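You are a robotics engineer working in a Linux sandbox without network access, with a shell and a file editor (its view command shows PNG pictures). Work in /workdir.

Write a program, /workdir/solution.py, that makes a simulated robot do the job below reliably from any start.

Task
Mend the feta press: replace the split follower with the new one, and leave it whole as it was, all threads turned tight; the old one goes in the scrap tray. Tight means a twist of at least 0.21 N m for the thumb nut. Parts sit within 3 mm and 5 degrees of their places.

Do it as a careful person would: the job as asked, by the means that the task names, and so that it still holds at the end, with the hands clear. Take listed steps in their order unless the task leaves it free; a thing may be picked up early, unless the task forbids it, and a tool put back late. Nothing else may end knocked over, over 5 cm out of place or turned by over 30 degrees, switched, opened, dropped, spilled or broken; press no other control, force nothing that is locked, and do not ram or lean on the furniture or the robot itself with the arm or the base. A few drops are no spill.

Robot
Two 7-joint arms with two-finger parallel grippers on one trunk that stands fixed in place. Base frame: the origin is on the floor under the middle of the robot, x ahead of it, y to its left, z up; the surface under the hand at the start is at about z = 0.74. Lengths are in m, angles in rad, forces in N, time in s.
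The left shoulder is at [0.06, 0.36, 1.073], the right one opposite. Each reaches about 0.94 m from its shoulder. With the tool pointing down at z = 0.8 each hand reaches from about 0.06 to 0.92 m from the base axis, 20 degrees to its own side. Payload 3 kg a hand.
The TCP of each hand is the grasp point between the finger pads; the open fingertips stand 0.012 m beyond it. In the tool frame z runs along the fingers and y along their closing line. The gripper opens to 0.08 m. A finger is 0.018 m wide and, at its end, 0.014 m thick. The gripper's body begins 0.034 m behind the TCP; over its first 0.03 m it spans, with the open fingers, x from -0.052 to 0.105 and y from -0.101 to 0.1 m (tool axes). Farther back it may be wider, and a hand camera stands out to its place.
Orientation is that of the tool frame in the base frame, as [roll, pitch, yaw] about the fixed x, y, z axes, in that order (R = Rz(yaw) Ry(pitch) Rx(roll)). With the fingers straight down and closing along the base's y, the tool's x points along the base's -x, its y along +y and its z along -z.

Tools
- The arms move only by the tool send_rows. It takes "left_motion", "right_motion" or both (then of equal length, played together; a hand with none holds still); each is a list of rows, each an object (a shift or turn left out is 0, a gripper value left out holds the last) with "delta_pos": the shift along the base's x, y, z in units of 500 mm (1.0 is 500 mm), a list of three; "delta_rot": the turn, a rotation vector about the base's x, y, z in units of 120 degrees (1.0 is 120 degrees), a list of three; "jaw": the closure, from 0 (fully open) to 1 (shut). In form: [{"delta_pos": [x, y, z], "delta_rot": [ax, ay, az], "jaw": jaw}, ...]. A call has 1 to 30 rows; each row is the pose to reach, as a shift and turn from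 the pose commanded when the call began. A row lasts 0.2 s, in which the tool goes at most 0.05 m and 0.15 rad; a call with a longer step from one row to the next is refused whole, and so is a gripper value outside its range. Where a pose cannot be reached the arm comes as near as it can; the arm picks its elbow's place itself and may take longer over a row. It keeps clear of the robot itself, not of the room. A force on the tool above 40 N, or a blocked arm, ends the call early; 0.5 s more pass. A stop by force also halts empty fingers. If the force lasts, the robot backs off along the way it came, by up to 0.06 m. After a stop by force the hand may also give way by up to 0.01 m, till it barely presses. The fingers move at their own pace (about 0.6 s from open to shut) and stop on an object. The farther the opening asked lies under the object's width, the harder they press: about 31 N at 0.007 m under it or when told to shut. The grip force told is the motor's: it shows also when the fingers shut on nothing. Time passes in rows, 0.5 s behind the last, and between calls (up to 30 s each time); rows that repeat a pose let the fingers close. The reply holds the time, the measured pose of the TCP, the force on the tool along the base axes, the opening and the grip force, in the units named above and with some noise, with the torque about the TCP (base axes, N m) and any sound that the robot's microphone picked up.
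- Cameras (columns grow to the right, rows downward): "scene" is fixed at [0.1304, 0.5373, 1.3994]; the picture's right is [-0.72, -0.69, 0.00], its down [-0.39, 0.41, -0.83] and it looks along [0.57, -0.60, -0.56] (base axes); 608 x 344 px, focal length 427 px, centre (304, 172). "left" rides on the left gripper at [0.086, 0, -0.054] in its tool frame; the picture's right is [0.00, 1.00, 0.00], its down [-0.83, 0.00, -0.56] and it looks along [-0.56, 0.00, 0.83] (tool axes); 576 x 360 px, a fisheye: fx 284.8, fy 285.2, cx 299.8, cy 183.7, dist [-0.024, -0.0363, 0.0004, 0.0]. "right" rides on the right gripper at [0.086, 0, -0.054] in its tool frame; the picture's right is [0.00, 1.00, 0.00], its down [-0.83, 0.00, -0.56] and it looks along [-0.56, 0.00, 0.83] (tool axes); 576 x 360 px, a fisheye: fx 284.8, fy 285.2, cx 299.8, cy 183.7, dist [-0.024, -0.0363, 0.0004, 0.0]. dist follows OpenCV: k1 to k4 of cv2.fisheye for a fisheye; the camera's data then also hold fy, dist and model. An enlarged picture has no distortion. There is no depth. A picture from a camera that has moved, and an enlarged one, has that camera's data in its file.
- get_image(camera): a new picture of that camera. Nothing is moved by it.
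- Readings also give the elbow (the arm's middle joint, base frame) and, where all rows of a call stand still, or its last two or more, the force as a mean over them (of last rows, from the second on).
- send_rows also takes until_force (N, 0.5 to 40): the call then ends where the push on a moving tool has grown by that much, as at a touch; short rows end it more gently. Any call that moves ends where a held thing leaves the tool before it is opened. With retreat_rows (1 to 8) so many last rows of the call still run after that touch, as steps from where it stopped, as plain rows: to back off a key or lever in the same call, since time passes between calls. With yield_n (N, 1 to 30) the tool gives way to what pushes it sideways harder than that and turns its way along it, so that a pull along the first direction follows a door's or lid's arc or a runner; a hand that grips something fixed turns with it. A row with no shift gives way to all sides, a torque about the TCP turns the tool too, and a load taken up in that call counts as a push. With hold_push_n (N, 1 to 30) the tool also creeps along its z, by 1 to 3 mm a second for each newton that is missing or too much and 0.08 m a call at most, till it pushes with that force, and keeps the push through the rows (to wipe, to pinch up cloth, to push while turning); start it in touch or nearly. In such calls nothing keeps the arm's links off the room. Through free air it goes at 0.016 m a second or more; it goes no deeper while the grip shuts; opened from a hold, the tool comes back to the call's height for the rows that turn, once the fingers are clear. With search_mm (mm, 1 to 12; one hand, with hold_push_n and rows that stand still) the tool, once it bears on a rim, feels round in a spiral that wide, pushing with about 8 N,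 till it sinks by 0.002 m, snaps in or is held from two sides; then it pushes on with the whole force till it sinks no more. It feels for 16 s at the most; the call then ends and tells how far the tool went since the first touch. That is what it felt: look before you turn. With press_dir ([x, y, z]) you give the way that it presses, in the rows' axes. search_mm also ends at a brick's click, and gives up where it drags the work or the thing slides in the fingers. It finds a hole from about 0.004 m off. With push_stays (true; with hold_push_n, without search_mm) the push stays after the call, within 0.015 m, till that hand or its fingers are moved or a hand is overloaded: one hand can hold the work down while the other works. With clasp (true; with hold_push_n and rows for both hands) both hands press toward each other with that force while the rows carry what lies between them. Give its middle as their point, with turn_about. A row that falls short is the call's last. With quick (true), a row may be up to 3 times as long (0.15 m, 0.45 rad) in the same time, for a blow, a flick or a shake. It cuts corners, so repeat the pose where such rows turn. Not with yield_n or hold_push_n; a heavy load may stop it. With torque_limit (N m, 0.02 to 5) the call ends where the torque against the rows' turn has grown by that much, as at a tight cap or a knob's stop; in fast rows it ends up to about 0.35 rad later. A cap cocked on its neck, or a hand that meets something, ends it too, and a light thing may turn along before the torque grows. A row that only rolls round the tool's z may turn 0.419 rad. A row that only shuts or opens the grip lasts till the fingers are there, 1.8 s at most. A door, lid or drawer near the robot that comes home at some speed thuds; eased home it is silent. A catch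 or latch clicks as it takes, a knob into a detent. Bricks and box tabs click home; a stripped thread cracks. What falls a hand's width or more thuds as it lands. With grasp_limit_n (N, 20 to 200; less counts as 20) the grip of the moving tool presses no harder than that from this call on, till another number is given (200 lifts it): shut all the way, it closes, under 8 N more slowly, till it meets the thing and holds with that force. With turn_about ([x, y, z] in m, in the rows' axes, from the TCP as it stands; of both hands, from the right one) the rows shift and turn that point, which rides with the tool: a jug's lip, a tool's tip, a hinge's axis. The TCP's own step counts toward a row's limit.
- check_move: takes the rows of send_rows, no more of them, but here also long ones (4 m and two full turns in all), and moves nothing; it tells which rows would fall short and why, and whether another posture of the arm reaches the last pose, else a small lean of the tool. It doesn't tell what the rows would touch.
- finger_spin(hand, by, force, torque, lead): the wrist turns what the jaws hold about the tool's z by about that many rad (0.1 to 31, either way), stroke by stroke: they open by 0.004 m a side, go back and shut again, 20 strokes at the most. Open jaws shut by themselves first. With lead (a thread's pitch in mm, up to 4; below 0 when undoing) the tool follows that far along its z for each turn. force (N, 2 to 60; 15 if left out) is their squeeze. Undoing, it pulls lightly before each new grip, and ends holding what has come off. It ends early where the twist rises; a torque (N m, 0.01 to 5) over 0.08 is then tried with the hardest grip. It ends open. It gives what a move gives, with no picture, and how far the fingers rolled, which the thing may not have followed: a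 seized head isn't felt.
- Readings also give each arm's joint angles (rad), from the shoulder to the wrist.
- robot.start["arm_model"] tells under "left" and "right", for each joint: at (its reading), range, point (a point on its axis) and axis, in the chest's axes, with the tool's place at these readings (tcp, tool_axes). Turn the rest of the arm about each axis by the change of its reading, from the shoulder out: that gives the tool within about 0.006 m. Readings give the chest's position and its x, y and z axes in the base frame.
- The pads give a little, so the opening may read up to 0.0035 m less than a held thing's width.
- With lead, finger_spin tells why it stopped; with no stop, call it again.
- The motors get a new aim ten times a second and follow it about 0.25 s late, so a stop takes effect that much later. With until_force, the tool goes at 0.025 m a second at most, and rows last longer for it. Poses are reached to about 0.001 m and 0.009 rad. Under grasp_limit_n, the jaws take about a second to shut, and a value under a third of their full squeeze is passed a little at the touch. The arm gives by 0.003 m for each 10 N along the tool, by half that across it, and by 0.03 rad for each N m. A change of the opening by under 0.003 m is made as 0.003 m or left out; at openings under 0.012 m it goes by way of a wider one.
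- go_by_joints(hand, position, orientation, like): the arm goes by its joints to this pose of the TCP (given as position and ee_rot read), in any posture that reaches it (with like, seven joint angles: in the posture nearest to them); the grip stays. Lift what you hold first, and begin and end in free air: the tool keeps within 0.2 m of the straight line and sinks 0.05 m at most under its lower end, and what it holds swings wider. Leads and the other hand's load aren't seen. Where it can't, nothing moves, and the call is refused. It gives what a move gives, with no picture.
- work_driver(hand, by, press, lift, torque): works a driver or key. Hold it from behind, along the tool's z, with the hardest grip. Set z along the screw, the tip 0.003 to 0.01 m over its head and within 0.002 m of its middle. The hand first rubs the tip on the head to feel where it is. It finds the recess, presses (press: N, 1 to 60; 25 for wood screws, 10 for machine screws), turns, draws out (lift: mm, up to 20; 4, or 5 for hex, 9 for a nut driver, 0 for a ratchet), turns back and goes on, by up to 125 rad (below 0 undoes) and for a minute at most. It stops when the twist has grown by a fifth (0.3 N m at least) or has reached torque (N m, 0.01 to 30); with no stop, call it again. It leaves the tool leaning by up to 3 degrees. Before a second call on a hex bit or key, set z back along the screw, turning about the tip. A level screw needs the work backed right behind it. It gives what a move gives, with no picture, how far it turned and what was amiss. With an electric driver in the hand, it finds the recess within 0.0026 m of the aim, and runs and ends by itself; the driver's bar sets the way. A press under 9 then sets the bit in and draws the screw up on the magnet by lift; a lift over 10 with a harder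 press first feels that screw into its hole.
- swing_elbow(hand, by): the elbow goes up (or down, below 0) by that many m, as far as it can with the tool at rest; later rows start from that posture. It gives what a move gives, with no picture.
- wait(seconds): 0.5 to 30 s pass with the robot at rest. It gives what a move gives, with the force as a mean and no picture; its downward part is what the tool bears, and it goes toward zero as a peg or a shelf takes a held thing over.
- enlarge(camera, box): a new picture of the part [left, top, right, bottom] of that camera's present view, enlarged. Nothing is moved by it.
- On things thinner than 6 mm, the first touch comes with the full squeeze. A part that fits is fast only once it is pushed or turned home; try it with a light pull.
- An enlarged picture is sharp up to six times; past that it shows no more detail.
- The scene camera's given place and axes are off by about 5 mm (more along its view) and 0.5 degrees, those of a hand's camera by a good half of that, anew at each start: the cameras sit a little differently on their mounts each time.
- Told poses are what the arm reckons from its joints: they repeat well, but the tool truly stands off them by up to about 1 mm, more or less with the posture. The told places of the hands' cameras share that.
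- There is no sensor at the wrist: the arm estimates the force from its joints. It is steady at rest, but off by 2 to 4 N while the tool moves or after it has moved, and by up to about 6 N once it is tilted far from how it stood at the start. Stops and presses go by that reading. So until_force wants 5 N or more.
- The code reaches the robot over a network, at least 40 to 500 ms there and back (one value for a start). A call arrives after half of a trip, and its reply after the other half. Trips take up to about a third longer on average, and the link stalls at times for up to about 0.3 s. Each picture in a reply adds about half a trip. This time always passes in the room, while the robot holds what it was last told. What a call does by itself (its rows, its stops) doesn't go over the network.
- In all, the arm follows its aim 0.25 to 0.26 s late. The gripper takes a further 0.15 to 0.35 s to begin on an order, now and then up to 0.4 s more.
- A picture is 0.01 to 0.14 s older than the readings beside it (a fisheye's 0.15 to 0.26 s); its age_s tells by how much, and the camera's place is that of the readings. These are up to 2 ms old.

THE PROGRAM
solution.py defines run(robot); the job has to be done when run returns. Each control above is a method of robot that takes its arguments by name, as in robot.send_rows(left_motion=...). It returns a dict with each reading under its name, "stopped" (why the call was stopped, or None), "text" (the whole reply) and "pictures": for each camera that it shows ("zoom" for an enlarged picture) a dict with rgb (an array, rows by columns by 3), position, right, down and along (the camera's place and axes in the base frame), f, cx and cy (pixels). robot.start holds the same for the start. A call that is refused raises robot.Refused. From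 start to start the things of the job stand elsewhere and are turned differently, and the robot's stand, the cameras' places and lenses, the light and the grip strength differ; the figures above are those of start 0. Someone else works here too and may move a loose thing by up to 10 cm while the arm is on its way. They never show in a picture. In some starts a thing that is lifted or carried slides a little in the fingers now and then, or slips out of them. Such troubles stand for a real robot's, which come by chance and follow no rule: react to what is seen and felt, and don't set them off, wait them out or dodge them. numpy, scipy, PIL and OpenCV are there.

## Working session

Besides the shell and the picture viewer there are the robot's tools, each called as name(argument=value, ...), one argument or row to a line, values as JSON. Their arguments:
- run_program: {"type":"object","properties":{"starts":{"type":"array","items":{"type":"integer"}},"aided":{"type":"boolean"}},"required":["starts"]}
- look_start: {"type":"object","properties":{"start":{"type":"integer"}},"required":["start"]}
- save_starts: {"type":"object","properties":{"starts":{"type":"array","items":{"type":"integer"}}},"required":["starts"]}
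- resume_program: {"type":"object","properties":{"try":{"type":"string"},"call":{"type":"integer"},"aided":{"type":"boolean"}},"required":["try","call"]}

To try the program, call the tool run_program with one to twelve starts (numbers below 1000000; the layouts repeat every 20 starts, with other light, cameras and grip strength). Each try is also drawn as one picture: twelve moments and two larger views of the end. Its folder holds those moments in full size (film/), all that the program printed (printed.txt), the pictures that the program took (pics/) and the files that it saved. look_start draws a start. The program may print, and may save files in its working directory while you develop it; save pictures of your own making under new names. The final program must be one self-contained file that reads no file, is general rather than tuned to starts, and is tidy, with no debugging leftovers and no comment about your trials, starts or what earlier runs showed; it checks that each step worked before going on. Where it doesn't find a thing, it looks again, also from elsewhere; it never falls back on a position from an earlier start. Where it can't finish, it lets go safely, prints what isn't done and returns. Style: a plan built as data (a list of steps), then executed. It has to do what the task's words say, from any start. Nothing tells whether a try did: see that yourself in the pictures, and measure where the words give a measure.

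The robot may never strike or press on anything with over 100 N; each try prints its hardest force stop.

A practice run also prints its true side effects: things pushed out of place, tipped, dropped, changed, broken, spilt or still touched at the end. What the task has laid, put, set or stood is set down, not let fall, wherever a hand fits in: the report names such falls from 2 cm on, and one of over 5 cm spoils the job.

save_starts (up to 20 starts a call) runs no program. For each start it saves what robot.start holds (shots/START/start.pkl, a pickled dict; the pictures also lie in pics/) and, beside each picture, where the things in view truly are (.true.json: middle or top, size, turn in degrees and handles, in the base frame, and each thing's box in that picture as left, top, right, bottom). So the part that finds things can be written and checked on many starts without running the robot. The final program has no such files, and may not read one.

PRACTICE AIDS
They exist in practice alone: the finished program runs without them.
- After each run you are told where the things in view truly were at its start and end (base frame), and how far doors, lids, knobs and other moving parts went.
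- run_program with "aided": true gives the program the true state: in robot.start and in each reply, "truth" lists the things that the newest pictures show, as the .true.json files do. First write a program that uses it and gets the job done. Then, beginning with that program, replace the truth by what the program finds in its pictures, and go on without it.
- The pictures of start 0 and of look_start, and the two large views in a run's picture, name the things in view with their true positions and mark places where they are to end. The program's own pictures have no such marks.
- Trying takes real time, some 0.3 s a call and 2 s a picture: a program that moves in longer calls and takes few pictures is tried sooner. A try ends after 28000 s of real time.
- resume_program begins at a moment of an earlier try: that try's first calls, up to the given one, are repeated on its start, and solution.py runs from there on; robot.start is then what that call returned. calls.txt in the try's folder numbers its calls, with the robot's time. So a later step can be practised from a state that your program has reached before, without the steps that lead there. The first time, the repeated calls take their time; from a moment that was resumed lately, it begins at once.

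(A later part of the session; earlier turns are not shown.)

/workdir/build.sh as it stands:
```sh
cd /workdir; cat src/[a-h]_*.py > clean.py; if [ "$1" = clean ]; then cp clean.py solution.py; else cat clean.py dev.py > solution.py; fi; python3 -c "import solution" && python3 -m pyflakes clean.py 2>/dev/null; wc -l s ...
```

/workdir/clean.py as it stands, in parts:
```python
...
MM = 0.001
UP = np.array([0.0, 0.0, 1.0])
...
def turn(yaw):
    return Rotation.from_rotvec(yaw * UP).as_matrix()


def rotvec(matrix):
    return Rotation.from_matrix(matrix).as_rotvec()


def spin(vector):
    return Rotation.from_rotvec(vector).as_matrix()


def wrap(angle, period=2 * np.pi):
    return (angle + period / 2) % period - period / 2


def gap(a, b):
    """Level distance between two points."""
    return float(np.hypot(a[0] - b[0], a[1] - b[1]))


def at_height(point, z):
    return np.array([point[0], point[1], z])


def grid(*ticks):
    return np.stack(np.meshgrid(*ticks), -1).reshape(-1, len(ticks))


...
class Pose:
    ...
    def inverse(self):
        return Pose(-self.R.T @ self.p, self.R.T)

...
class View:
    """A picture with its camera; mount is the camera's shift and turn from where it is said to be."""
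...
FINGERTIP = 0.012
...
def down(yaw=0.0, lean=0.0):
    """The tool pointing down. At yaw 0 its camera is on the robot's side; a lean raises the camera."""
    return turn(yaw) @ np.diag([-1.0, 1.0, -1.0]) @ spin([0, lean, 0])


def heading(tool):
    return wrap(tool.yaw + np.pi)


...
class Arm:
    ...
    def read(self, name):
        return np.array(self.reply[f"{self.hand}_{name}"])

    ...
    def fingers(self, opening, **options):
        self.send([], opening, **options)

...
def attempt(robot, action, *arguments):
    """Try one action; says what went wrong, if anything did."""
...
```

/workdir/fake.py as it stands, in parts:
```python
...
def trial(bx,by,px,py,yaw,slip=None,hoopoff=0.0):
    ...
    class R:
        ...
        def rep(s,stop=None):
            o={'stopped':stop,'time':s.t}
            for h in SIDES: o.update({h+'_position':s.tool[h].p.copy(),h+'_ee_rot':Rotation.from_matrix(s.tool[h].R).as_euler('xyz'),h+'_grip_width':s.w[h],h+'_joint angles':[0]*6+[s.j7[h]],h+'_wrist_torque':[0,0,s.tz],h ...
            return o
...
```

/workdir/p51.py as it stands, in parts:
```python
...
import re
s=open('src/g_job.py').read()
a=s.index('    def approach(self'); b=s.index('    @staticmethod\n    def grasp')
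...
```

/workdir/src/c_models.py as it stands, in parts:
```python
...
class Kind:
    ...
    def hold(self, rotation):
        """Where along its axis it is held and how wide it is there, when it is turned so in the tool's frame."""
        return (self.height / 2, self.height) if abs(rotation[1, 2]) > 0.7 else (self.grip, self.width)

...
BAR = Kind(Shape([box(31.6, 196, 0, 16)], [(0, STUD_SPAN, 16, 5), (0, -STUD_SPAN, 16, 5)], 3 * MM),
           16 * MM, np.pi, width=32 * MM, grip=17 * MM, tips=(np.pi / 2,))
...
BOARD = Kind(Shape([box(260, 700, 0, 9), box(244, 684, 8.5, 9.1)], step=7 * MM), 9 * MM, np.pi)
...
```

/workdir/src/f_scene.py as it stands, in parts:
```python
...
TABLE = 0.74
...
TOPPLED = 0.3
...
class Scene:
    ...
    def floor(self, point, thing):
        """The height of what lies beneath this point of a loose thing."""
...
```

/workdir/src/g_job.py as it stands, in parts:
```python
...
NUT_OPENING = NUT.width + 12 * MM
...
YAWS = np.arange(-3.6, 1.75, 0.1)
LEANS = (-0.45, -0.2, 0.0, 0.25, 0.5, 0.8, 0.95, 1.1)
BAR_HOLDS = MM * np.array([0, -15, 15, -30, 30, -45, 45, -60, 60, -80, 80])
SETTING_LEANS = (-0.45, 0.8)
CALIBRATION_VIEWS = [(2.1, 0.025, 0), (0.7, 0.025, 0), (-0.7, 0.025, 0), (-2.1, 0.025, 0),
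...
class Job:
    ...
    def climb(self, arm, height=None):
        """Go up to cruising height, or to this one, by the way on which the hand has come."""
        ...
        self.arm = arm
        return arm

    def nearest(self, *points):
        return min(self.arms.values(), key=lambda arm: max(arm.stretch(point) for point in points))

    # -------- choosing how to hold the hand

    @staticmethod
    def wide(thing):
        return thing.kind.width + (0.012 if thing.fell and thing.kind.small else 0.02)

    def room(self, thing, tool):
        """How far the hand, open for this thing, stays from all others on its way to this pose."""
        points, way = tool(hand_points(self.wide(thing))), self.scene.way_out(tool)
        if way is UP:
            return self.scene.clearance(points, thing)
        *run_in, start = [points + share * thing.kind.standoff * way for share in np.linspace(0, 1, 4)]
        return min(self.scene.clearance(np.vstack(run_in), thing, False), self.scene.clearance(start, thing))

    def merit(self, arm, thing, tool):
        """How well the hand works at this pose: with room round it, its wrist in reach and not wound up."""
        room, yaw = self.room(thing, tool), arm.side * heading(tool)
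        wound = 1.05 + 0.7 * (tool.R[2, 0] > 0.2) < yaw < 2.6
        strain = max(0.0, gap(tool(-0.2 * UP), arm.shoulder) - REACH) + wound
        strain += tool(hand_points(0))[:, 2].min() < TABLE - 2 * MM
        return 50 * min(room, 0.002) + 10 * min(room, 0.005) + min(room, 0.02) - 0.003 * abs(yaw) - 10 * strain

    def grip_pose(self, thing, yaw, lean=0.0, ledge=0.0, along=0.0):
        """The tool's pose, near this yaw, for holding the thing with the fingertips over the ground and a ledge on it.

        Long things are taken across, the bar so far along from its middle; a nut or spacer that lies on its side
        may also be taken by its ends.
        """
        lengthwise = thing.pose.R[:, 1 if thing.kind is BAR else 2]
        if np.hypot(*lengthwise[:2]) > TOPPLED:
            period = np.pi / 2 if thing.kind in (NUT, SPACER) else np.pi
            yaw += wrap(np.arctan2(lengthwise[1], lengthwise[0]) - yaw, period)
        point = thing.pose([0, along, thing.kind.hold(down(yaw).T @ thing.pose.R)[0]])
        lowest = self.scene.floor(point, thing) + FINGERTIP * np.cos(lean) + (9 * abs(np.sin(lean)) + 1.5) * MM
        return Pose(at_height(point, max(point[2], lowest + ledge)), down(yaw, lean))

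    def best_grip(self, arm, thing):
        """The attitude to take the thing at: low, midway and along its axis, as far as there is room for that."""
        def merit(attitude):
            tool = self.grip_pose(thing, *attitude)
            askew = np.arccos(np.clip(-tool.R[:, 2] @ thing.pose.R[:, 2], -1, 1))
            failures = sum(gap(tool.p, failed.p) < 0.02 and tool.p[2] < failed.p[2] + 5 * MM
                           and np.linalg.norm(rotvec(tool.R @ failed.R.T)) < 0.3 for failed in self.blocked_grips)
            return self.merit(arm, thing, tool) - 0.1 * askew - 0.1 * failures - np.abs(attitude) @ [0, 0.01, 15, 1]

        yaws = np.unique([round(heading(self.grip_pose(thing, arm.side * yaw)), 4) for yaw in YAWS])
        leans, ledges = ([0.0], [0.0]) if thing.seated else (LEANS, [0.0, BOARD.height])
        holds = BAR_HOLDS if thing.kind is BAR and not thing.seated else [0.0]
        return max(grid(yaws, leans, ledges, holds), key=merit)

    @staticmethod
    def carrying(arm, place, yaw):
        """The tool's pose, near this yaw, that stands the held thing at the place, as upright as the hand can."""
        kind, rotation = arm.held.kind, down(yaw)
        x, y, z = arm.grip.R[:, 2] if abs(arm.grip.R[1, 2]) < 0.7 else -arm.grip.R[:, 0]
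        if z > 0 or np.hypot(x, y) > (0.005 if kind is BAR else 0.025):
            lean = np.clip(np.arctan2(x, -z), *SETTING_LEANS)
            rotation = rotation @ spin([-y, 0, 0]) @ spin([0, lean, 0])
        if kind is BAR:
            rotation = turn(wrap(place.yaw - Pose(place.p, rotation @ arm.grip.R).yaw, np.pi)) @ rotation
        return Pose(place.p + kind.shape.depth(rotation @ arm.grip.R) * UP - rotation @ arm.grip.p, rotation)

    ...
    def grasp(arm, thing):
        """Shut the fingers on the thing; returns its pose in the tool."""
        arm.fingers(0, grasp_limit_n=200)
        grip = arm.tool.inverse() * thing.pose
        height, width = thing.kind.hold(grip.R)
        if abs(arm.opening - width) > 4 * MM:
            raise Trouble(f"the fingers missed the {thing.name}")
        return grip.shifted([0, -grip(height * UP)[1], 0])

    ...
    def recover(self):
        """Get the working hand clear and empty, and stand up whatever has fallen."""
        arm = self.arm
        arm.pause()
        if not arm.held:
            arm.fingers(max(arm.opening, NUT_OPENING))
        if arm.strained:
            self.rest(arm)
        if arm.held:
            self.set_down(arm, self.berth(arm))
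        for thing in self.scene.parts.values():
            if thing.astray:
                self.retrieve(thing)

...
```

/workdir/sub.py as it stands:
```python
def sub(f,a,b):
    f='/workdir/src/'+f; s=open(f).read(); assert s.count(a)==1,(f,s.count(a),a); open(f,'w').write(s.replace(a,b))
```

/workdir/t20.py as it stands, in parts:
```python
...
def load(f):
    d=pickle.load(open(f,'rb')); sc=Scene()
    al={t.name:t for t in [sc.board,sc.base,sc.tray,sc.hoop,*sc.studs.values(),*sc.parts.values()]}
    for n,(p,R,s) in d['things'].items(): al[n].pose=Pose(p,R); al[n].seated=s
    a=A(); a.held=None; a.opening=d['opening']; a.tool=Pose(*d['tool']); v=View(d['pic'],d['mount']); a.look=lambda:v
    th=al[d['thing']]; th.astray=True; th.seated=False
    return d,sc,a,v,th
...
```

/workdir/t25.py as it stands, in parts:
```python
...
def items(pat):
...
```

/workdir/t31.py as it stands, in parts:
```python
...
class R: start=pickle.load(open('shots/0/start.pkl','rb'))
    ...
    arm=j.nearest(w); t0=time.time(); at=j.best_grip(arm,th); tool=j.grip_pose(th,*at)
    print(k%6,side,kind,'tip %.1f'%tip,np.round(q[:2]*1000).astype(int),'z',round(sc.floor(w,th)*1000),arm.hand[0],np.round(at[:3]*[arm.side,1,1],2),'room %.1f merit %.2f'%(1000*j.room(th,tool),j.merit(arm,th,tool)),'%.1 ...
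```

```bash
cd /workdir && cat > p52.py <<'EOF'
from sub import sub
s=open('src/g_job.py').read()
a=s.index('    def grip_pose(self'); b=s.index('    @staticmethod\n    def carrying')
s=s[:a]+'''    def grip_pose(self, thing, yaw, lean=0.0, ledge=0.0, along=0.0):
        """The tool's pose, near this yaw, for holding the thing with the fingertips over the ground and a ledge on it.

        Long things are taken across. along: how far from the thing's middle it is taken.
        """
        lengthwise = turn(yaw)[:, 0] if thing.kind.small else thing.pose.R[:, 1 if thing.kind is BAR else 2]
        if np.hypot(*lengthwise[:2]) > TOPPLED:
            yaw += wrap(np.arctan2(lengthwise[1], lengthwise[0]) - yaw, np.pi)
        point = thing.pose(thing.kind.hold(down(yaw).T @ thing.pose.R)[0] * UP) + along * lengthwise
        lowest = self.scene.floor(point, thing) + FINGERTIP * np.cos(lean) + (9 * abs(np.sin(lean)) + 1.5) * MM
        return Pose(at_height(point, max(point[2], lowest + ledge)), down(yaw, lean))

    def best_grip(self, arm, thing):
        """The attitude to take the thing at: low, midway, square and along its axis, as far as there is room."""
        def merit(attitude):
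            tool = self.grip_pose(thing, *attitude)
            _, across, inward = np.arccos(np.clip(-thing.pose.R[:, 2] @ tool.R, -1, 1))
            failures = sum(gap(tool.p, failed.p) < 0.02 and tool.p[2] < failed.p[2] + 5 * MM
                           and np.linalg.norm(rotvec(tool.R @ failed.R.T)) < 0.3 for failed in self.blocked_grips)
            flaws = inward + abs(np.sin(2 * across)) * (thing.pose.tilt > TOPPLED) + failures
            return self.merit(arm, thing, tool) - 0.1 * flaws - np.abs(attitude) @ [0, 0.01, 15, 1]

        yaws = np.unique([round(heading(self.grip_pose(thing, arm.side * yaw)), 4) for yaw in YAWS])
        leans, ledges = ([0.0], [0.0]) if thing.seated else (LEANS, [0.0, BOARD.height])
        holds = BAR_HOLDS if thing.kind is BAR and not thing.seated else FALLEN_HOLDS if thing.fell else [0.0]
        return max(grid(yaws, leans, ledges, holds), key=merit)

'''+s[b:]
open('src/g_job.py','w').write(s)
sub('g_job.py','''SETTING_LEANS =''','''FALLEN_HOLDS = MM * np.array([0, -5, 5])
SETTING_LEANS =''')
sub('g_job.py','''LEANS = (-0.45, -0.2, 0.0, 0.25, 0.5, 0.8, 0.95, 1.1)''','''LEANS = (-0.45, -0.2, 0.0, 0.25, 0.5, 0.65, 0.8, 0.95, 1.1)''')
sub('g_job.py','''spin([-y, 0, 0])''','''spin([-np.clip(y, -0.15, 0.15), 0, 0])''')
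sub('g_job.py','''        if abs(arm.opening - width) > 4 * MM:
''','''        if not -4 * MM < arm.opening - width < (4 if thing.pose.tilt < TOPPLED else 12) * MM:
''')
EOF
PYTHONPATH=. python3 p52.py && sh build.sh clean; sed -i 's/at\[:3\]\*\[arm.side,1,1\]/at*[arm.side,1,1000,1000]/' t31.py;  (python3 t31.py 1 40 > o1.txt &  python3 t31.py 2 40 > o2.txt; wait); cat o1.txt o2.txt | grep -v "room [0-9][0-9]" | sort -k1,1n; cat o1.txt o2.txt | grep -c BAD
```

```text
1533 solution.py
0 left nut tip 3.1 [67 44] z 769 r [-3.1 -0.2  0.   5. ] room 5.5 merit 0.11 6.3s 
0 left spacer tip 0.0 [56 70] z 769 l [-2.6 -0.2  0.  -5. ] room 3.5 merit 0.13 5.9s 
0 left spacer tip 0.0 [83 32] z 749 r [-2.7  0.   0.  -5. ] room 1.4 merit 0.08 6.5s 
0 left spacer tip 1.6 [-78 133] z 749 l [0.7 0.8 0.  0. ] room 5.4 merit 0.15 7.9s 
0 left spacer tip 1.6 [80 20] z 749 r [-2.6  0.   0.   0. ] room -0.2 merit -0.02 6.7s BAD
0 right nut tip 0.0 [  69 -134] z 749 r [-2.2  0.   0.   0. ] room 4.8 merit 0.15 6.9s 
0 right nut tip 0.9 [ 42 -84] z 769 r [-2.6  -0.45  0.    0.  ] room 4.4 merit 0.14 6.2s 
0 right nut tip 3.1 [ -68 -116] z 749 r [2.68 0.95 0.   5.  ] room 7.3 merit 0.15 6.4s 
0 right spacer tip 0.0 [ -11 -128] z 749 r [-1.6  -0.45  0.    0.  ] room 8.6 merit 0.15 7.2s 
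0 right spacer tip 0.0 [-97 -26] z 749 r [0.6 0.  0.  0. ] room 5.5 merit 0.15 6.4s 
1 left nut tip 0.9 [-23  84] z 769 l [2.68 1.1  0.   5.  ] room 8.5 merit 0.15 6.4s 
1 left spacer tip 0.0 [-20 134] z 749 l [-0.6 -0.2  0.  -5. ] room 5.2 merit 0.15 6.7s 
1 left spacer tip 1.6 [-16  82] z 769 l [2.78 1.1  0.   5.  ] room 5.3 merit 0.15 5.7s 
1 left spacer tip 1.6 [85 86] z 749 l [0.   0.65 0.   0.  ] room 0.5 merit 0.03 6.4s BAD
1 right nut tip 3.1 [ 40 -62] z 769 l [-0.6   0.95  0.    0.  ] room 5.3 merit 0.15 6.1s 
1 right spacer tip 0.0 [  62 -123] z 749 l [ 2.68  0.    0.   -5.  ] room 4.7 merit 0.14 6.3s 
1 right spacer tip 1.6 [ 24 -59] z 769 l [-0.9  1.1  0.   5. ] room 0.7 merit 0.04 5.9s 
1 right spacer tip 1.6 [-67 -14] z 769 l [-2.9  1.1  0.  -5. ] room 8.9 merit 0.15 6.3s 
1 right spacer tip 1.6 [-83 -71] z 749 l [2.88 0.95 0.   5.  ] room 4.6 merit 0.14 6.6s 
1 right spacer tip 1.6 [83 -2] z 749 l [0.1  0.65 0.   5.  ] room 5.6 merit 0.16 6.5s 
2 left nut tip 0.0 [-49 140] z 749 l [-1.2  0.   0.  -5. ] room 6.1 merit 0.15 6.5s 
2 left nut tip 0.9 [-99 137] z 749 l [-2.9  0.8  0.   5. ] room 4.2 merit 0.14 6.3s 
2 left nut tip 0.9 [41 75] z 769 l [0.6  0.65 9.   5.  ] room 0.7 merit 0.01 6.2s 
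2 left nut tip 3.1 [-33  63] z 769 l [2.68 1.1  0.   5.  ] room -1.4 merit -0.09 6.1s BAD
2 left spacer tip 0.0 [ 19 101] z 769 l [1.5  0.95 9.   0.  ] room 5.1 merit 0.15 5.9s 
2 left spacer tip 1.6 [ 24 118] z 749 l [1.7  0.25 0.   5.  ] room 1.7 merit 0.10 6.5s 
2 left spacer tip 1.6 [68 34] z 769 l [ 0.5  0.5  9.  -5. ] room 5.1 merit -0.03 6.4s 
2 right nut tip 0.9 [ 44 -74] z 769 r [-2.   -0.45  0.   -5.  ] room 4.4 merit 0.14 6.2s 
2 right nut tip 3.1 [-84 -54] z 749 l [3.08 0.95 0.   5.  ] room 4.5 merit 0.14 7.6s 
2 right spacer tip 0.0 [ -19 -126] z 749 r [-1.3 -0.2  0.  -5. ] room 0.2 merit 0.01 6.2s BAD
2 right spacer tip 0.0 [ 27 -55] z 769 r [1.1 0.8 9.  5. ] room -1.8 merit -0.11 6.0s BAD
2 right spacer tip 1.6 [ 43 -98] z 769 r [-1.5  -0.45  0.    0.  ] room 7.7 merit 0.15 5.8s 
3 left nut tip 0.9 [-13 137] z 749 l [0.7 0.5 0.  5. ] room 2.0 merit 0.12 6.8s 
3 left nut tip 0.9 [-87  16] z 749 r [-0.4  -0.45  0.   -5.  ] room 5.1 merit 0.15 7.9s 
3 left nut tip 3.1 [-51 119] z 749 l [-1.2  -0.45  0.    0.  ] room 6.4 merit 0.15 6.4s 
3 left nut tip 3.1 [23 64] z 769 l [1.5 1.1 0.  5. ] room -1.1 merit -0.07 6.9s BAD
3 left nut tip 3.1 [82 99] z 749 l [1.4  0.65 9.   0.  ] room 2.7 merit 0.13 6.4s 
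3 left spacer tip 1.6 [-36  67] z 769 l [3.08 1.1  0.   5.  ] room 2.7 merit 0.12 5.9s 
3 left spacer tip 1.6 [-89  28] z 749 r [-3.1   0.95  0.    0.  ] room 5.2 merit 0.15 6.6s 
3 right nut tip 0.9 [-58 -37] z 769 r [-0.7  -0.45  0.   -5.  ] room 7.6 merit 0.16 6.2s 
3 right nut tip 0.9 [-67 -90] z 769 r [-0.5 -0.2  0.   0. ] room 5.1 merit 0.15 6.1s 
3 right spacer tip 0.0 [-87  -3] z 749 r [-0.3  -0.45  0.    0.  ] room 9.0 merit 0.16 6.2s 
4 left nut tip 3.1 [-20  68] z 769 l [2.78 1.1  0.   5.  ] room -0.1 merit -0.01 6.0s BAD
4 left spacer tip 0.0 [-80  29] z 749 r [-0.3  -0.45  0.   -5.  ] room 5.6 merit 0.15 6.4s 
4 left spacer tip 0.0 [35 51] z 769 l [1.3  0.95 0.   5.  ] room 5.8 merit 0.15 6.1s 
4 left spacer tip 1.6 [  2 100] z 769 l [0.7 1.1 0.  5. ] room 2.9 merit 0.13 5.8s 
4 left spacer tip 1.6 [-56  36] z 769 r [-2.3  1.1  0.   5. ] room 3.3 merit 0.13 5.8s 
4 left spacer tip 1.6 [20 85] z 769 l [0.4  0.95 0.   5.  ] room 2.9 merit 0.13 6.0s 
4 left spacer tip 1.6 [45 86] z 769 l [0.3 0.8 0.  0. ] room 6.2 merit 0.16 6.3s 
4 right nut tip 3.1 [ 50 -86] z 769 r [-2.5 -0.2  0.  -5. ] room 1.7 merit 0.10 6.0s 
4 right spacer tip 0.0 [ -14 -125] z 749 r [-2.5  -0.45  0.   -5.  ] room 1.3 merit 0.07 6.2s 
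4 right spacer tip 0.0 [ -32 -136] z 749 r [-1.2 -0.2  0.   0. ] room 6.7 merit 0.15 6.4s 
4 right spacer tip 1.6 [ 60 -90] z 769 r [-2.3 -0.2  0.  -5. ] room 1.7 merit 0.10 6.0s 
5 left nut tip 0.0 [-47  81] z 769 l [-0.3  -0.45  0.    0.  ] room 6.9 merit 0.16 6.3s 
5 left spacer tip 0.0 [-89   0] z 749 l [-0.1 -0.2  0.  -5. ] room 3.8 merit 0.14 6.6s 
5 left spacer tip 1.6 [-41  94] z 769 l [1.7 0.8 0.  0. ] room 9.7 merit 0.15 5.8s 
5 left spacer tip 1.6 [62 61] z 769 l [1.5  0.95 9.   5.  ] room 2.2 merit 0.12 5.9s 
5 left spacer tip 1.6 [80 21] z 749 l [ 3.08  0.25  9.   -5.  ] room -3.6 merit -0.23 6.7s BAD
5 right nut tip 0.9 [ 40 -80] z 769 r [1.5  0.65 0.   5.  ] room 2.9 merit 0.13 6.2s 
5 right nut tip 0.9 [-98 -29] z 749 l [-2.5   0.95  0.    5.  ] room 5.1 merit 0.15 6.6s 
5 right spacer tip 1.6 [ -70 -138] z 749 r [1.  0.5 0.  5. ] room 4.1 merit 0.14 6.5s 
8
```

```bash
cd /workdir && cat > p53.py <<'EOF'
from sub import sub
sub('g_job.py','''        if not arm.held:
            arm.fingers(max(arm.opening, NUT_OPENING))
''','''        if not arm.held:
            if arm.read("grip_force") > 2:
                arm.fingers(max(arm.opening + 6 * MM, NUT_OPENING))
            self.climb(arm)
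''')
sub('g_job.py','''min() < TABLE - 2 * MM''','''min() < TABLE''')
EOF
PYTHONPATH=. python3 p53.py && sh build.sh clean; sed -i "s/h+'_grip_width':s.w\[h\],/h+'_grip_width':s.w[h],h+'_grip_force':30*(s.w[h]<.001 or bool(s.held[h])),/" fake.py; python3 fake.py 2>&1 | cut -c1-1500; grep -n "DROP" -A4 runs/019_start125/log.txt | cut -c1-150; grep -n "MOUNT" runs/019_start125/log.txt; ls runs/019_start125/*seek*pkl | head -8; sed -n 325,345p runs/019_start125/calls.txt | cut -c1-120
```

```text
1535 solution.py
l left nut [0.46, 0.2] y-0.1 l0.0>y0.0; r right nut [0.46, -0.28] y0.1 l0.0>y-0.0; r right spa [0.47, -0.2] y0.0 l0.0>y-0.0; l left spac [0.47, 0.12] y0.0 l0.0>y0.0; r crossbar [0.46, -0.04] y1.4 l0.0>y1.6; l split fol [0.69, 0.26] y0.0 l0.0>y0.0; The press has its new follower and is tight again; the split one is in the scrap tray.
t 1055 calls 481 pics 148 cpu 13 [304.6, 0.9, 0.0, 0.0, 0.0, 0.0, 0.0]
l left nut [0.39, 0.4] y-0.1 l0.0>y0.0; Trouble: the left nut has slipped from the left hand
l left nut [0.39, 0.4] y2.7 l0.9>y0.0;   let go at tilt 100 -> 90
Trouble: the left nut is not yet seen to stand upright
l left nut [0.39, 0.4] y0.0 l0.6>y0.0;   let go at tilt 27 -> 0
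Trouble: the left nut is not yet seen to stand upright
l left nut [0.39, 0.4] y0.0 l0.0>y0.0; l right nut [0.39, -0.08] y-0.0 l0.0>y0.0; l right spa [0.39, 0.0] y0.0 l0.0>y0.0; Trouble: the right spacer has slipped from the left hand
l right spa [0.39, 0.0] y0.3 l0.5>y0.0;   let go at tilt 36 -> 0
Trouble: the right spacer is not yet seen to stand upright
l right spa [0.39, 0.0] y0.0 l0.0>y0.0; l left spac [0.39, 0.32] y0.0 l0.0>y0.0; l crossbar [0.39, 0.16] y-1.4 l0.0>y-1.6; l split fol [0.61, 0.35] y0.0 l0.0>y0.3; The press has its new follower and is tight again; the split one is in the scrap tray.
t 1241 calls 560 pics 174 cpu 43 [191.0, 0.0, 0.0, 0.0, 0.0, 0.0, 0.0]
r left nut [0.4, 0.12] y0.1 l0.0>y-0.0; Trouble: the left nut has slipped from the right hand
r left nut [0.4, 0.12] y-0.2 l0.2>y-0.0; r right nut [0.4, -0.36] y0.1 l0.0>y-0.0; Trouble: the right nut has slipped from the right hand
r right nut [0.4, -0.36] y0.3 l0.5>y-0.0; r right spa [0.4, -0.28] y0.0 l0.0>y-0.0; r left spac [0.4, 0.04] y0.0 l0.0>y-0.0; r crossbar [0.4, -0.12] y1.9 l0.0>y1.6; Trouble: the crossbar has slipped from the right hand
r crossbar [0.4, -0.12] y-0.6 l0.0>y1.6; l split fol [0.62, 0.11] y0.0 l0.0>y0.0; Trouble: the new follower has slipped from the right hand
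r new follo [0.35, -0.44] y2.0 l1.1>y-0.0; The press has its new follower and is tight again; the split one is in the scrap tray.
t 1215 calls 547 pics 172 cpu 36 [241.6, 0.0, 0.0, 0.0, 0.0, 0.0, 0.0]
l left nut [0.49, 0.27] y-0.1 l0.0>y0.0; Trouble: the left nut has slipped from the left hand
Trouble: the fingers missed the left nut
Trouble: the fingers missed the left nut
Trouble: the fingers missed the left nut
Trouble: the fingers missed the left nut
Trouble: the fingers missed the left nut
Trouble: the fingers missed the left nut
Trouble: the fingers missed the left nut
Trouble: the fingers missed the left nut
Not done: unscrew the left thumb nut; unscrew the right thumb nut; take off the right spacer; take off the left spacer; take off the crossbar; put the split follower in the scrap tray; put the new follower in the hoop; centre the follower and the hoop on the base; put the crossbar back; put the left spacer back; put the right spacer back; screw on the right thumb nut; screw on the left thumb nut; tighten the left thumb nut; tighten the right thumb nut; take the hands away.
t 466 calls 173 pics 63 cpu 70 [0.0, 251.1, 0.0, 0.0, 141.2, 0.0, 0.0]
l left nut [0.4, 0.38] y-0.1 l0.0>y0.0; l right nut [0.4, -0.1] y-0.1 l0.0>y0.0; l right spa [0.41, -0.02] y0.0 l0.0>y0.0; l left spac [0.41, 0.3] y0.0 l0.0>y0.0; l crossbar [0.38, 0.14] y-2.0 l0.0>y-1.6; l split fol [0.63, 0.33] y0.0 l0.0>y0.0; The press has its new follower and is tight again; the split one is in the scrap tray.
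t 1029 calls 475 pics 148 cpu 20 [209.5, 0.0, 0.0, 0.0, 0.0, 0.0, 0.0]
132: 192.0 DROP left nut [534.5, 56.8, 957.1]
133- 192.0    HEARD ['heard: thud']
134- 193.8   #130 l n0 o39 [534.2, 56.6, 957.4] y-0.37 e [0.0, 0.2, 0.4] F [0.7, -1.2, 0.6] Tz 0.04 w38.7 j7 0.28 
135- 196.2 TROUBLE Trouble('the left nut has slipped from the left hand') 
136- 196.2 STEP recover
--
265: 402.0 DROP right spacer [601.0, -110.6, 938.0]
266- 403.4   #263 r n0 o28 [601.0, -110.7, 937.9] y0.00 e [-0.2, -0.3, -0.3] F [2.8, -0.1, 0.5] Tz -0.03 w27.9 j7 0.05 
267- 405.7 TROUBLE Trouble('the right spacer has slipped from the right hand') 
268- 405.7 STEP recover
269- 408.5   #267 r n2 o43 [601.0, -110.4, 955.2] y0.00 e [-0.2, 0.0, 0.2] F [2.2, 0.0, 0.0] Tz -0.03 w42.8 j7 0.07 
--
332: 486.6 DROP crossbar [572.9, -38.9, 958.7]
333- 486.6    HEARD ['heard: thud']
334- 487.8   #327 r n0 o39 [572.9, -38.7, 958.9] y1.81 e [1.1, -0.3, -1.1] F [1.7, -1.3, -0.3] Tz 0.01 w39.4 j7 -0.97 
335- 490.0 TROUBLE Trouble('the crossbar has slipped from the right hand') 
336- 490.0 STEP recover
32:  43.0  MOUNT right [2.6, 2.9, 1.7, 5.7, 2.8, 1.9] [601.8, -109.9, 911.0]
51:  69.6  MOUNT left [-2.6, 2.7, -0.4, 6.7, -4.7, -1.4] [559.0, 33.0, 911.0]
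runs/019_start125/001_l_seek_board.pkl
runs/019_start125/003_l_seek_press.pkl
runs/019_start125/005_l_seek_scrap_tray.pkl
runs/019_start125/007_r_seek_new_follower.pkl
runs/019_start125/043_l_seek_left_nut.pkl
runs/019_start125/087_r_seek_crossbar.pkl
runs/019_start125/089_r_seek_crossbar.pkl
runs/019_start125/090_r_seek_crossbar.pkl
325 485.8 s send_rows
326 486.6 s send_rows
327 487.8 s send_rows
328 488.8 s wait
329 490.0 s send_rows
330 491.0 s wait
331 492.6 s send_rows
332 496.0 s send_rows
333 496.0 s enlarge
334 498.3 s send_rows
335 498.4 s get_image
336 510.0 s enlarge
337 513.5 s send_rows
338 513.5 s get_image
339 530.5 s send_rows
340 530.6 s get_image
341 542.3 s enlarge
342 547.8 s send_rows
343 549.8 s send_rows
344 549.8 s get_image
345 560.3 s enlarge
```

save_starts(
  starts=[125],
)

```text
shots/125: start.pkl, pics/000_scene.true.json, pics/000_right.true.json, pics/000_left.true.json
```

```bash
cd /workdir && cat > p54.py <<'EOF'
from sub import sub
sub('g_job.py','''        if not -4 * MM < arm.opening - width < (4 if thing.pose.tilt < TOPPLED else 12) * MM:
''','''        if abs(arm.opening - width) > (14 if thing.astray and thing.kind.small else 4) * MM or arm.opening < 0.012:
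''')
EOF
PYTHONPATH=. python3 p54.py && sh build.sh clean; cat > res.py <<'EOF'


def run(robot):
    import pickle
    st = pickle.load(open('/workdir/shots/125/start.pkl', 'rb'))
    now = robot.start
    class Rb:
        Refused = robot.Refused
        start = {**st, **{k: v for k, v in now.items() if k != 'pictures' and 'joint' not in k}}
        def __getattr__(s, k): return getattr(robot, k)
    job = Job(Rb()); sc = job.scene
    for a in job.arms.values():
        t = Pose(np.array(st[a.hand + '_position']), Rotation.from_euler('xyz', st[a.hand + '_ee_rot']).as_matrix())
        a.camera = t.inverse() * View(a.lens).camera
    job.arms['right'].mount = np.array([2.6, 2.9, 1.7, 5.7, 2.8, 1.9]) / 1000
    job.arms['left'].mount = np.array([-2.6, 2.7, -0.4, 6.7, -4.7, -1.4]) / 1000
    d = pickle.load(open('/workdir/runs/019_start125/087_r_seek_crossbar.pkl', 'rb'))
    al = {t.name: t for t in [sc.board, sc.base, sc.tray, sc.hoop, *sc.studs.values(), *sc.parts.values()]}
    for n, (p, R, s) in d['things'].items(): al[n].pose = Pose(p, R); al[n].seated = s
    sc.bar.astray = sc.bar.fell = True; job.arm = job.arms['right']
    print([attempt(robot, job.recover) for _ in range(4)])
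EOF
cat clean.py dev.py res.py > solution.py
```

```text
1535 solution.py
```

resume_program(
  try="019_start125",
  call=330,
  aided=true,
)

```text
start 125: the program ran to its end; ended at 923 s after 142 calls; force stops 2, the hardest at 40 N; side effects: none; picture: runs/023_start125/film.png
truly, at the start (base frame, m): press base middle [0.58, -0.038, 0.828], turned -73.0 degrees; cheese hoop middle [0.58, -0.038, 0.799], turned -73.0 degrees; new follower middle [0.572, -0.277, 0.794], turned 63.0 degrees; crossbar middle [0.58, -0.038, 0.867], turned -73.0 degrees; nylon spacer middle [0.558, 0.034, 0.885], turned -73.0 degrees; nylon spacer middle [0.601, -0.11, 0.885], turned -73.0 degrees; thumb nut middle [0.558, 0.034, 0.903], turned -73.0 degrees; thumb nut middle [0.601, -0.11, 0.903], turned -73.0 degrees; split follower middle [0.58, -0.038, 0.814], turned -73.0 degrees; feta scrap top [0.628, 0.169, 0.753], turned -89.0 degrees; press board middle [0.595, -0.086, 0.744], turned -89.0 degrees; press leaflet middle [0.85, -0.056, 0.873], turned -91.0 degrees; scrap tray middle [0.628, 0.169, 0.761], turned -89.0 degrees
truly, at the end (base frame, m): press base middle [0.579, -0.039, 0.828], turned -74.0 degrees; cheese hoop middle [0.581, -0.038, 0.799], turned -74.0 degrees; new follower middle [0.572, -0.277, 0.794], turned 63.0 degrees; crossbar middle [0.484, -0.071, 0.765], turned -74.0 degrees; nylon spacer middle [0.402, 0.111, 0.75], turned -61.0 degrees; nylon spacer middle [0.423, -0.207, 0.75], turned -67.0 degrees; thumb nut middle [0.392, 0.191, 0.748], turned 21.0 degrees; thumb nut middle [0.423, -0.288, 0.748], turned -149.0 degrees; split follower middle [0.581, -0.039, 0.814], turned -74.0 degrees; feta scrap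 top [0.628, 0.169, 0.753], turned -89.0 degrees; press board middle [0.595, -0.086, 0.744], turned -89.0 degrees; scrap tray middle [0.628, 0.169, 0.761], turned -89.0 degrees; press leaflet middle [0.85, -0.056, 0.873], turned -91.0 degrees
Trouble: the fingers did not get round the crossbar
Trouble: the fingers did not get round the crossbar
Trouble: the fingers did not get round the crossbar
Trouble: the fingers did not get round the crossbar
[False, False, False, False]
```

```bash
cd /workdir; sh build.sh clean; cut -c1-200 runs/023_start125/log.txt | head -70; grep -c . runs/023_start125/log.txt; grep "STOP" runs/023_start125/log.txt | grep -v "changed by as" | cut -c1-260
```

```text
1535 solution.py
 491.0 STEP recover
 493.3   #2 r n0 o43 [572.8, -38.7, 959.2] y1.81 e [0.0, 0.0, 0.0] F [1.7, -1.3, -0.2] Tz 0.01 w43.4 j7 -0.97 
 496.8   #3 r n15  [580.9, -38.5, 963.7] y0.00 e [-0.6, 0.6, 0.7] F [1.0, 1.5, 0.8] Tz 0.08 w43.4 j7 0.71 
 496.8  GAUGE 001_r_crossbar FAIL 0.19/0.14 w0.08 [575.2, -49.1, 857.9] d [-6.3, -10.0, -1.1] yaw 17.3 tilt 4.0  TRUE d[91.0, 22.4, 100.9] tilt 90
 499.3   #5 r n4 o80 [513.1, -38.3, 1016.0] y0.00 e [-0.9, -0.0, 1.0] F [1.3, 0.6, 0.5] Tz 0.1 w80.0 j7 0.67 
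 499.3  GAUGE 003_r_crossbar OK 0.94/0.47 w0.25 [479.1, -71.6, 761.0] d [1.8, 0.8, -4.4] yaw -3.4 tilt 83.3  TRUE d[2.7, 1.6, -3.1] tilt 90
 499.3  SEEK 002_r_seek_crossbar True [479.1, -71.6, 761.0] cpu 20.7
 521.5   #8 r n4  [456.2, -69.0, 963.6] y0.00 e [-0.5, 0.4, 0.6] F [2.5, 0.4, -0.4] Tz 0.04 w80.0 j7 0.63 
 521.5  GAUGE 004_r_crossbar OK 0.96/0.60 w0.24 [477.3, -72.3, 763.6] d [-1.8, -0.7, 2.6] yaw -142.9 tilt 90.5  TRUE d[1.0, 0.9, -1.5] tilt 90
 526.1   #10 r n12 o52 [497.4, -113.4, 955.2] y-1.28 e [-0.3, -0.2, 0.2] F [-0.1, 0.9, 1.8] Tz -0.03 w52.1 j7 1.48 
 530.7   #11 r n22  [496.9, -112.8, 869.2] y-1.28 e [0.0, 0.0, 0.0] F [-2.0, 0.8, 0.7] Tz 0.06 w52.1 j7 1.50 STOP stopped in row 20 (right hand): the force on the tool changed by as much as was asked;
 532.1   #12 r n4  [496.9, -113.7, 955.1] y-1.28 e [0.0, -0.9, 0.1] F [1.9, 0.9, -1.6] Tz -0.06 w52.1 j7 1.49 
 537.8   #13 r n22 o52 [498.4, -113.8, 954.8] y1.37 e [0.8, -0.6, -0.2] F [1.8, 0.4, 1.4] Tz 0.05 w52.1 j7 -0.99 
 539.4   #14 r n5  [498.0, -114.2, 954.8] y1.86 e [0.3, -1.0, -0.2] F [0.9, 0.4, 1.6] Tz -0.07 w52.1 j7 -1.59 
 544.0   #15 r n22  [498.0, -112.5, 866.8] y1.85 e [0.0, 0.0, 0.0] F [2.0, 1.9, -0.1] Tz -0.08 w52.1 j7 -1.50 STOP stopped in row 20 (right hand): the force on the tool changed by as much as was asked
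 545.4   #16 r n4  [497.9, -113.9, 954.9] y1.85 e [-0.1, -1.4, -0.1] F [2.8, 0.9, 0.2] Tz 0.1 w52.1 j7 -1.58 
 547.4   #17 r n3 o52 [507.8, -148.2, 954.9] y1.86 e [0.2, -1.4, -0.1] F [2.2, 0.8, 0.2] Tz 0.05 w52.1 j7 -1.40 
 551.8   #18 r n22  [507.4, -148.1, 871.0] y1.85 e [0.0, 0.0, 0.0] F [1.1, 0.5, 0.8] Tz -0.03 w52.1 j7 -1.25 STOP stopped in row 19 (right hand): the force on the tool changed by as much as was asked;
 553.1   #19 r n4  [507.1, -147.9, 955.0] y1.85 e [-0.3, 0.2, -0.0] F [2.2, 1.7, 0.3] Tz -0.04 w52.1 j7 -1.40 
 559.1   #20 r n22 o52 [508.3, -147.2, 954.7] y-0.91 e [0.7, -0.2, -0.3] F [2.3, 0.7, -0.9] Tz 0.05 w52.1 j7 1.12 
 560.5   #21 r n4  [507.9, -147.0, 955.6] y-1.28 e [0.3, -0.2, 0.6] F [1.2, 0.1, 0.8] Tz -0.02 w52.1 j7 1.40 
 565.4   #22 r n22  [507.6, -147.1, 847.1] y-1.28 e [0.0, -0.3, -0.3] F [2.4, -1.4, 1.0] Tz 0.11 w52.1 j7 1.41 
 568.0   #23 r n10  [507.5, -147.0, 803.4] y-1.28 e [-0.1, -0.2, 0.0] F [1.3, -0.7, 0.3] Tz -0.1 w52.1 j7 1.41 
 568.0  GAUGE 005_r_crossbar OK 0.97/0.46 w0.25 [477.2, -74.4, 764.2] d [-0.1, -2.0, 0.7] yaw 125.5 tilt 90.5  TRUE d[0.9, -1.1, -0.8] tilt 90
 570.1   #25 r n9  [507.8, -148.5, 782.6] y-1.28 e [0.0, 0.0, 0.0] F [1.8, 0.5, 0.5] Tz -0.04 w51.8 j7 1.41 STOP stopped in row 6 (right hand): the force on the tool changed by as much as was asked; t
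 571.9   #26 r n6  [507.8, -147.7, 955.1] y-1.28 e [0.0, 0.8, 0.1] F [2.1, 0.9, -0.7] Tz -0.06 w52.1 j7 1.39 
 574.0   #27 r n4 o52 [507.7, -147.6, 955.4] y-1.28 e [0.2, 1.2, 0.4] F [1.7, 1.1, 1.0] Tz 0.08 w52.1 j7 0.98 
 579.0   #28 r n22  [507.9, -148.1, 848.7] y-1.28 e [0.4, 0.7, 0.5] F [2.0, 0.7, 2.0] Tz 0.04 w52.1 j7 0.82 
 581.5   #29 r n10  [507.9, -147.7, 804.8] y-1.28 e [0.4, 1.1, 0.3] F [2.2, 0.4, 1.2] Tz 0.04 w52.1 j7 0.76 
 581.5  GAUGE 006_r_crossbar OK 0.96/0.61 w0.25 [477.4, -73.5, 763.5] d [0.2, 0.9, -0.8] yaw 125.5 tilt 90.6  TRUE d[1.1, -0.2, -1.6] tilt 90
 583.6   #31 r n9  [508.1, -148.1, 784.1] y-1.29 e [0.0, 0.0, 0.0] F [2.4, 0.4, 1.1] Tz 0.04 w52.1 j7 0.73 STOP stopped in row 6 (right hand): the force on the tool changed by as much as was asked; th
 585.4   #32 r n6  [507.5, -147.4, 955.0] y-1.29 e [-0.6, 0.7, -0.0] F [3.2, 0.8, 0.6] Tz 0.16 w52.1 j7 0.98 
 591.3   #33 r n22 o52 [479.7, -53.4, 954.8] y1.18 e [-0.3, 0.4, -0.2] F [2.9, 0.7, 0.1] Tz -0.1 w52.1 j7 -0.39 
 593.3   #34 r n7  [472.1, -27.2, 954.7] y1.86 e [-0.3, 0.9, -0.3] F [1.6, 0.7, 1.5] Tz -0.05 w52.1 j7 -1.09 
 598.3   #35 r n22  [470.9, -27.4, 846.9] y1.86 e [-1.5, 0.7, -0.7] F [1.7, 0.1, 0.3] Tz 0.06 w52.1 j7 -0.88 
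 600.9   #36 r n10  [471.8, -27.3, 803.3] y1.86 e [-0.6, 0.8, -0.4] F [2.5, -0.7, 0.1] Tz 0.08 w52.1 j7 -0.81 
 600.9  GAUGE 007_r_crossbar OK 0.93/0.46 w0.25 [477.0, -70.5, 764.2] d [-0.4, 3.0, 0.7] yaw -107.7 tilt 90.5  TRUE d[0.7, 2.7, -0.9] tilt 90
 602.7   #38 r n10  [472.2, -26.4, 794.3] y1.86 e [0.0, 0.0, 0.0] F [1.7, 0.0, 0.7] Tz 0.04 w52.1 j7 -0.78 STOP stopped in row 4 (right hand): the force on the tool changed by as much as was asked; th
 604.5   #39 r n6  [471.1, -26.5, 954.9] y1.86 e [-1.1, -0.1, -0.1] F [0.7, 2.6, 0.3] Tz 0.01 w52.1 j7 -1.08 
 604.5 TROUBLE Trouble('the fingers did not get round the crossbar') 
 604.5 STEP recover
 609.7   #41 r n15 o80 [416.1, -71.1, 1015.0] y0.00 e [-0.9, -0.6, -0.0] F [2.7, 0.9, 1.3] Tz 0.01 w80.0 j7 0.48 
 609.7  GAUGE 009_r_crossbar OK 0.95/0.67 w0.24 [477.4, -72.6, 763.3] d [1.1, 0.6, -0.8] yaw 175.5 tilt 90.5  TRUE d[1.1, 0.7, -1.8] tilt 90
 609.7  SEEK 008_r_seek_crossbar True [477.4, -72.6, 763.3] cpu 17.2
 628.1   #44 r n3  [454.7, -70.5, 962.7] y0.00 e [-0.4, -0.2, -0.3] F [2.2, 2.1, 0.5] Tz 0.01 w80.0 j7 0.60 
 628.1  GAUGE 010_r_crossbar OK 0.96/0.61 w0.24 [478.2, -73.0, 763.4] d [0.8, -0.4, 0.1] yaw -174.8 tilt 90.5  TRUE d[1.9, 0.2, -1.6] tilt 90
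 633.2   #46 r n15 o52 [462.8, 5.1, 955.0] y1.86 e [-0.3, -0.8, -0.0] F [2.0, 1.8, 0.6] Tz -0.11 w52.1 j7 -0.92 
 637.6   #47 r n22  [462.3, 5.0, 869.6] y1.86 e [0.0, 0.0, 0.0] F [0.8, 1.2, -0.5] Tz -0.03 w52.1 j7 -0.77 STOP stopped in row 19 (right hand): the force on the tool changed by as much as was asked; t
 639.0   #48 r n4  [462.0, 5.5, 954.6] y1.86 e [-0.3, 0.5, -0.4] F [1.2, 1.0, 0.6] Tz -0.09 w52.1 j7 -0.93 
 644.8   #49 r n22 o52 [463.5, 6.2, 955.0] y-0.91 e [0.5, 0.4, -0.0] F [2.6, 0.4, 0.5] Tz 0.03 w52.1 j7 1.48 
 646.1   #50 r n4  [463.4, 6.0, 955.1] y-1.28 e [0.3, 0.1, 0.1] F [2.2, 1.4, 0.8] Tz 0.04 w52.1 j7 1.78 
 650.7   #51 r n22  [463.3, 6.2, 866.5] y-1.28 e [0.0, 0.0, 0.0] F [0.4, -0.8, 2.5] Tz 0.03 w52.1 j7 1.84 STOP stopped in row 20 (right hand): the force on the tool changed by as much as was asked; th
 652.1   #52 r n4  [462.8, 6.3, 955.7] y-1.28 e [-0.5, 0.1, 0.7] F [1.4, 1.3, -0.5] Tz -0.01 w52.1 j7 1.78 
 654.6   #53 r n5 o52 [498.7, -114.4, 955.4] y-1.28 e [0.0, -0.5, 0.4] F [2.6, 1.4, -1.0] Tz 0.09 w52.1 j7 1.48 
 659.0   #54 r n22  [498.5, -113.7, 873.0] y-1.28 e [0.0, 0.0, 0.0] F [0.5, 0.6, 1.9] Tz 0.03 w52.1 j7 1.49 STOP stopped in row 19 (right hand): the force on the tool changed by as much as was asked; 
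 660.4   #55 r n4  [498.5, -113.8, 954.8] y-1.28 e [0.0, -0.1, -0.2] F [2.2, 2.4, 0.0] Tz -0.08 w52.1 j7 1.48 
 666.4   #56 r n22 o52 [499.2, -114.1, 954.9] y1.38 e [0.6, -0.2, -0.1] F [2.5, 0.5, -0.1] Tz -0.01 w52.1 j7 -1.01 
 667.9   #57 r n5  [499.1, -113.9, 955.0] y1.86 e [0.4, 0.0, -0.0] F [0.8, -0.1, 1.5] Tz 0.05 w52.1 j7 -1.59 
 672.3   #58 r n22  [498.6, -113.2, 869.9] y1.85 e [0.0, 0.0, 0.0] F [2.4, 0.6, 0.1] Tz -0.01 w52.1 j7 -1.56 STOP stopped in row 19 (right hand): the force on the tool passed its limit at 40 N (the re
 673.7   #59 r n4  [498.8, -113.8, 955.3] y1.85 e [0.2, -0.6, 0.3] F [2.6, -0.1, -0.8] Tz -0.02 w52.1 j7 -1.59 
 679.6   #60 r n22 o52 [492.9, -92.2, 954.8] y-0.53 e [0.7, -0.3, -0.2] F [1.8, -0.2, 0.5] Tz -0.04 w52.1 j7 0.79 
 681.8   #61 r n8  [490.9, -86.3, 954.9] y-1.28 e [0.8, -1.2, -0.1] F [2.6, 2.5, 2.6] Tz 0.06 w52.1 j7 1.04 
 686.8   #62 r n22  [489.9, -83.5, 858.3] y-1.26 e [0.0, 0.0, 0.0] F [1.4, 1.2, 3.1] Tz 0.02 w52.1 j7 0.86 STOP stopped in row 22 (right hand): the force on the tool changed by as much as was asked; t
 688.1   #63 r n4  [490.5, -85.4, 954.9] y-1.26 e [0.6, -1.9, -0.1] F [0.2, -0.3, 1.3] Tz -0.06 w52.1 j7 1.04 
 694.1   #64 r n22 o52 [490.5, -86.7, 954.9] y0.95 e [0.4, -2.0, -0.1] F [1.1, 0.6, 0.5] Tz -0.02 w52.1 j7 -0.43 
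 696.7   #65 r n10  [490.6, -86.9, 955.0] y1.86 e [0.5, -1.8, -0.0] F [1.4, 2.3, 0.1] Tz 0.05 w52.1 j7 -1.85 
 701.6   #66 r n22  [490.3, -87.0, 847.6] y1.86 e [0.2, -1.9, 0.2] F [2.2, -0.2, 1.4] Tz 0.19 w52.1 j7 -1.99 
 702.7   #67 r n8  [490.8, -86.9, 845.1] y1.85 e [0.0, 0.0, 0.0] F [-1.6, 0.8, 2.5] Tz 0.08 w52.1 j7 -1.99 STOP stopped in row 2 (right hand): the force on the tool changed by as much as was asked; th
 704.0   #68 r n4  [490.9, -87.7, 955.1] y1.85 e [0.1, -0.8, 0.1] F [0.9, 1.2, 1.2] Tz -0.03 w52.1 j7 -1.85 
 704.0 TROUBLE Trouble('the fingers did not get round the crossbar') 
146
 672.3   #58 r n22  [498.6, -113.2, 869.9] y1.85 e [0.0, 0.0, 0.0] F [2.4, 0.6, 0.1] Tz -0.01 w52.1 j7 -1.56 STOP stopped in row 19 (right hand): the force on the tool passed its limit at 40 N (the readings are from after the stop); the commanded pose is now t
 907.5   #137 r n22  [497.0, -113.2, 878.1] y1.85 e [0.0, 0.0, 0.0] F [1.5, 0.7, 1.3] Tz 0.1 w52.1 j7 -1.89 STOP stopped in row 18 (right hand): the force on the tool passed its limit at 40 N (the readings are from after the stop); the commanded pose is now th
```

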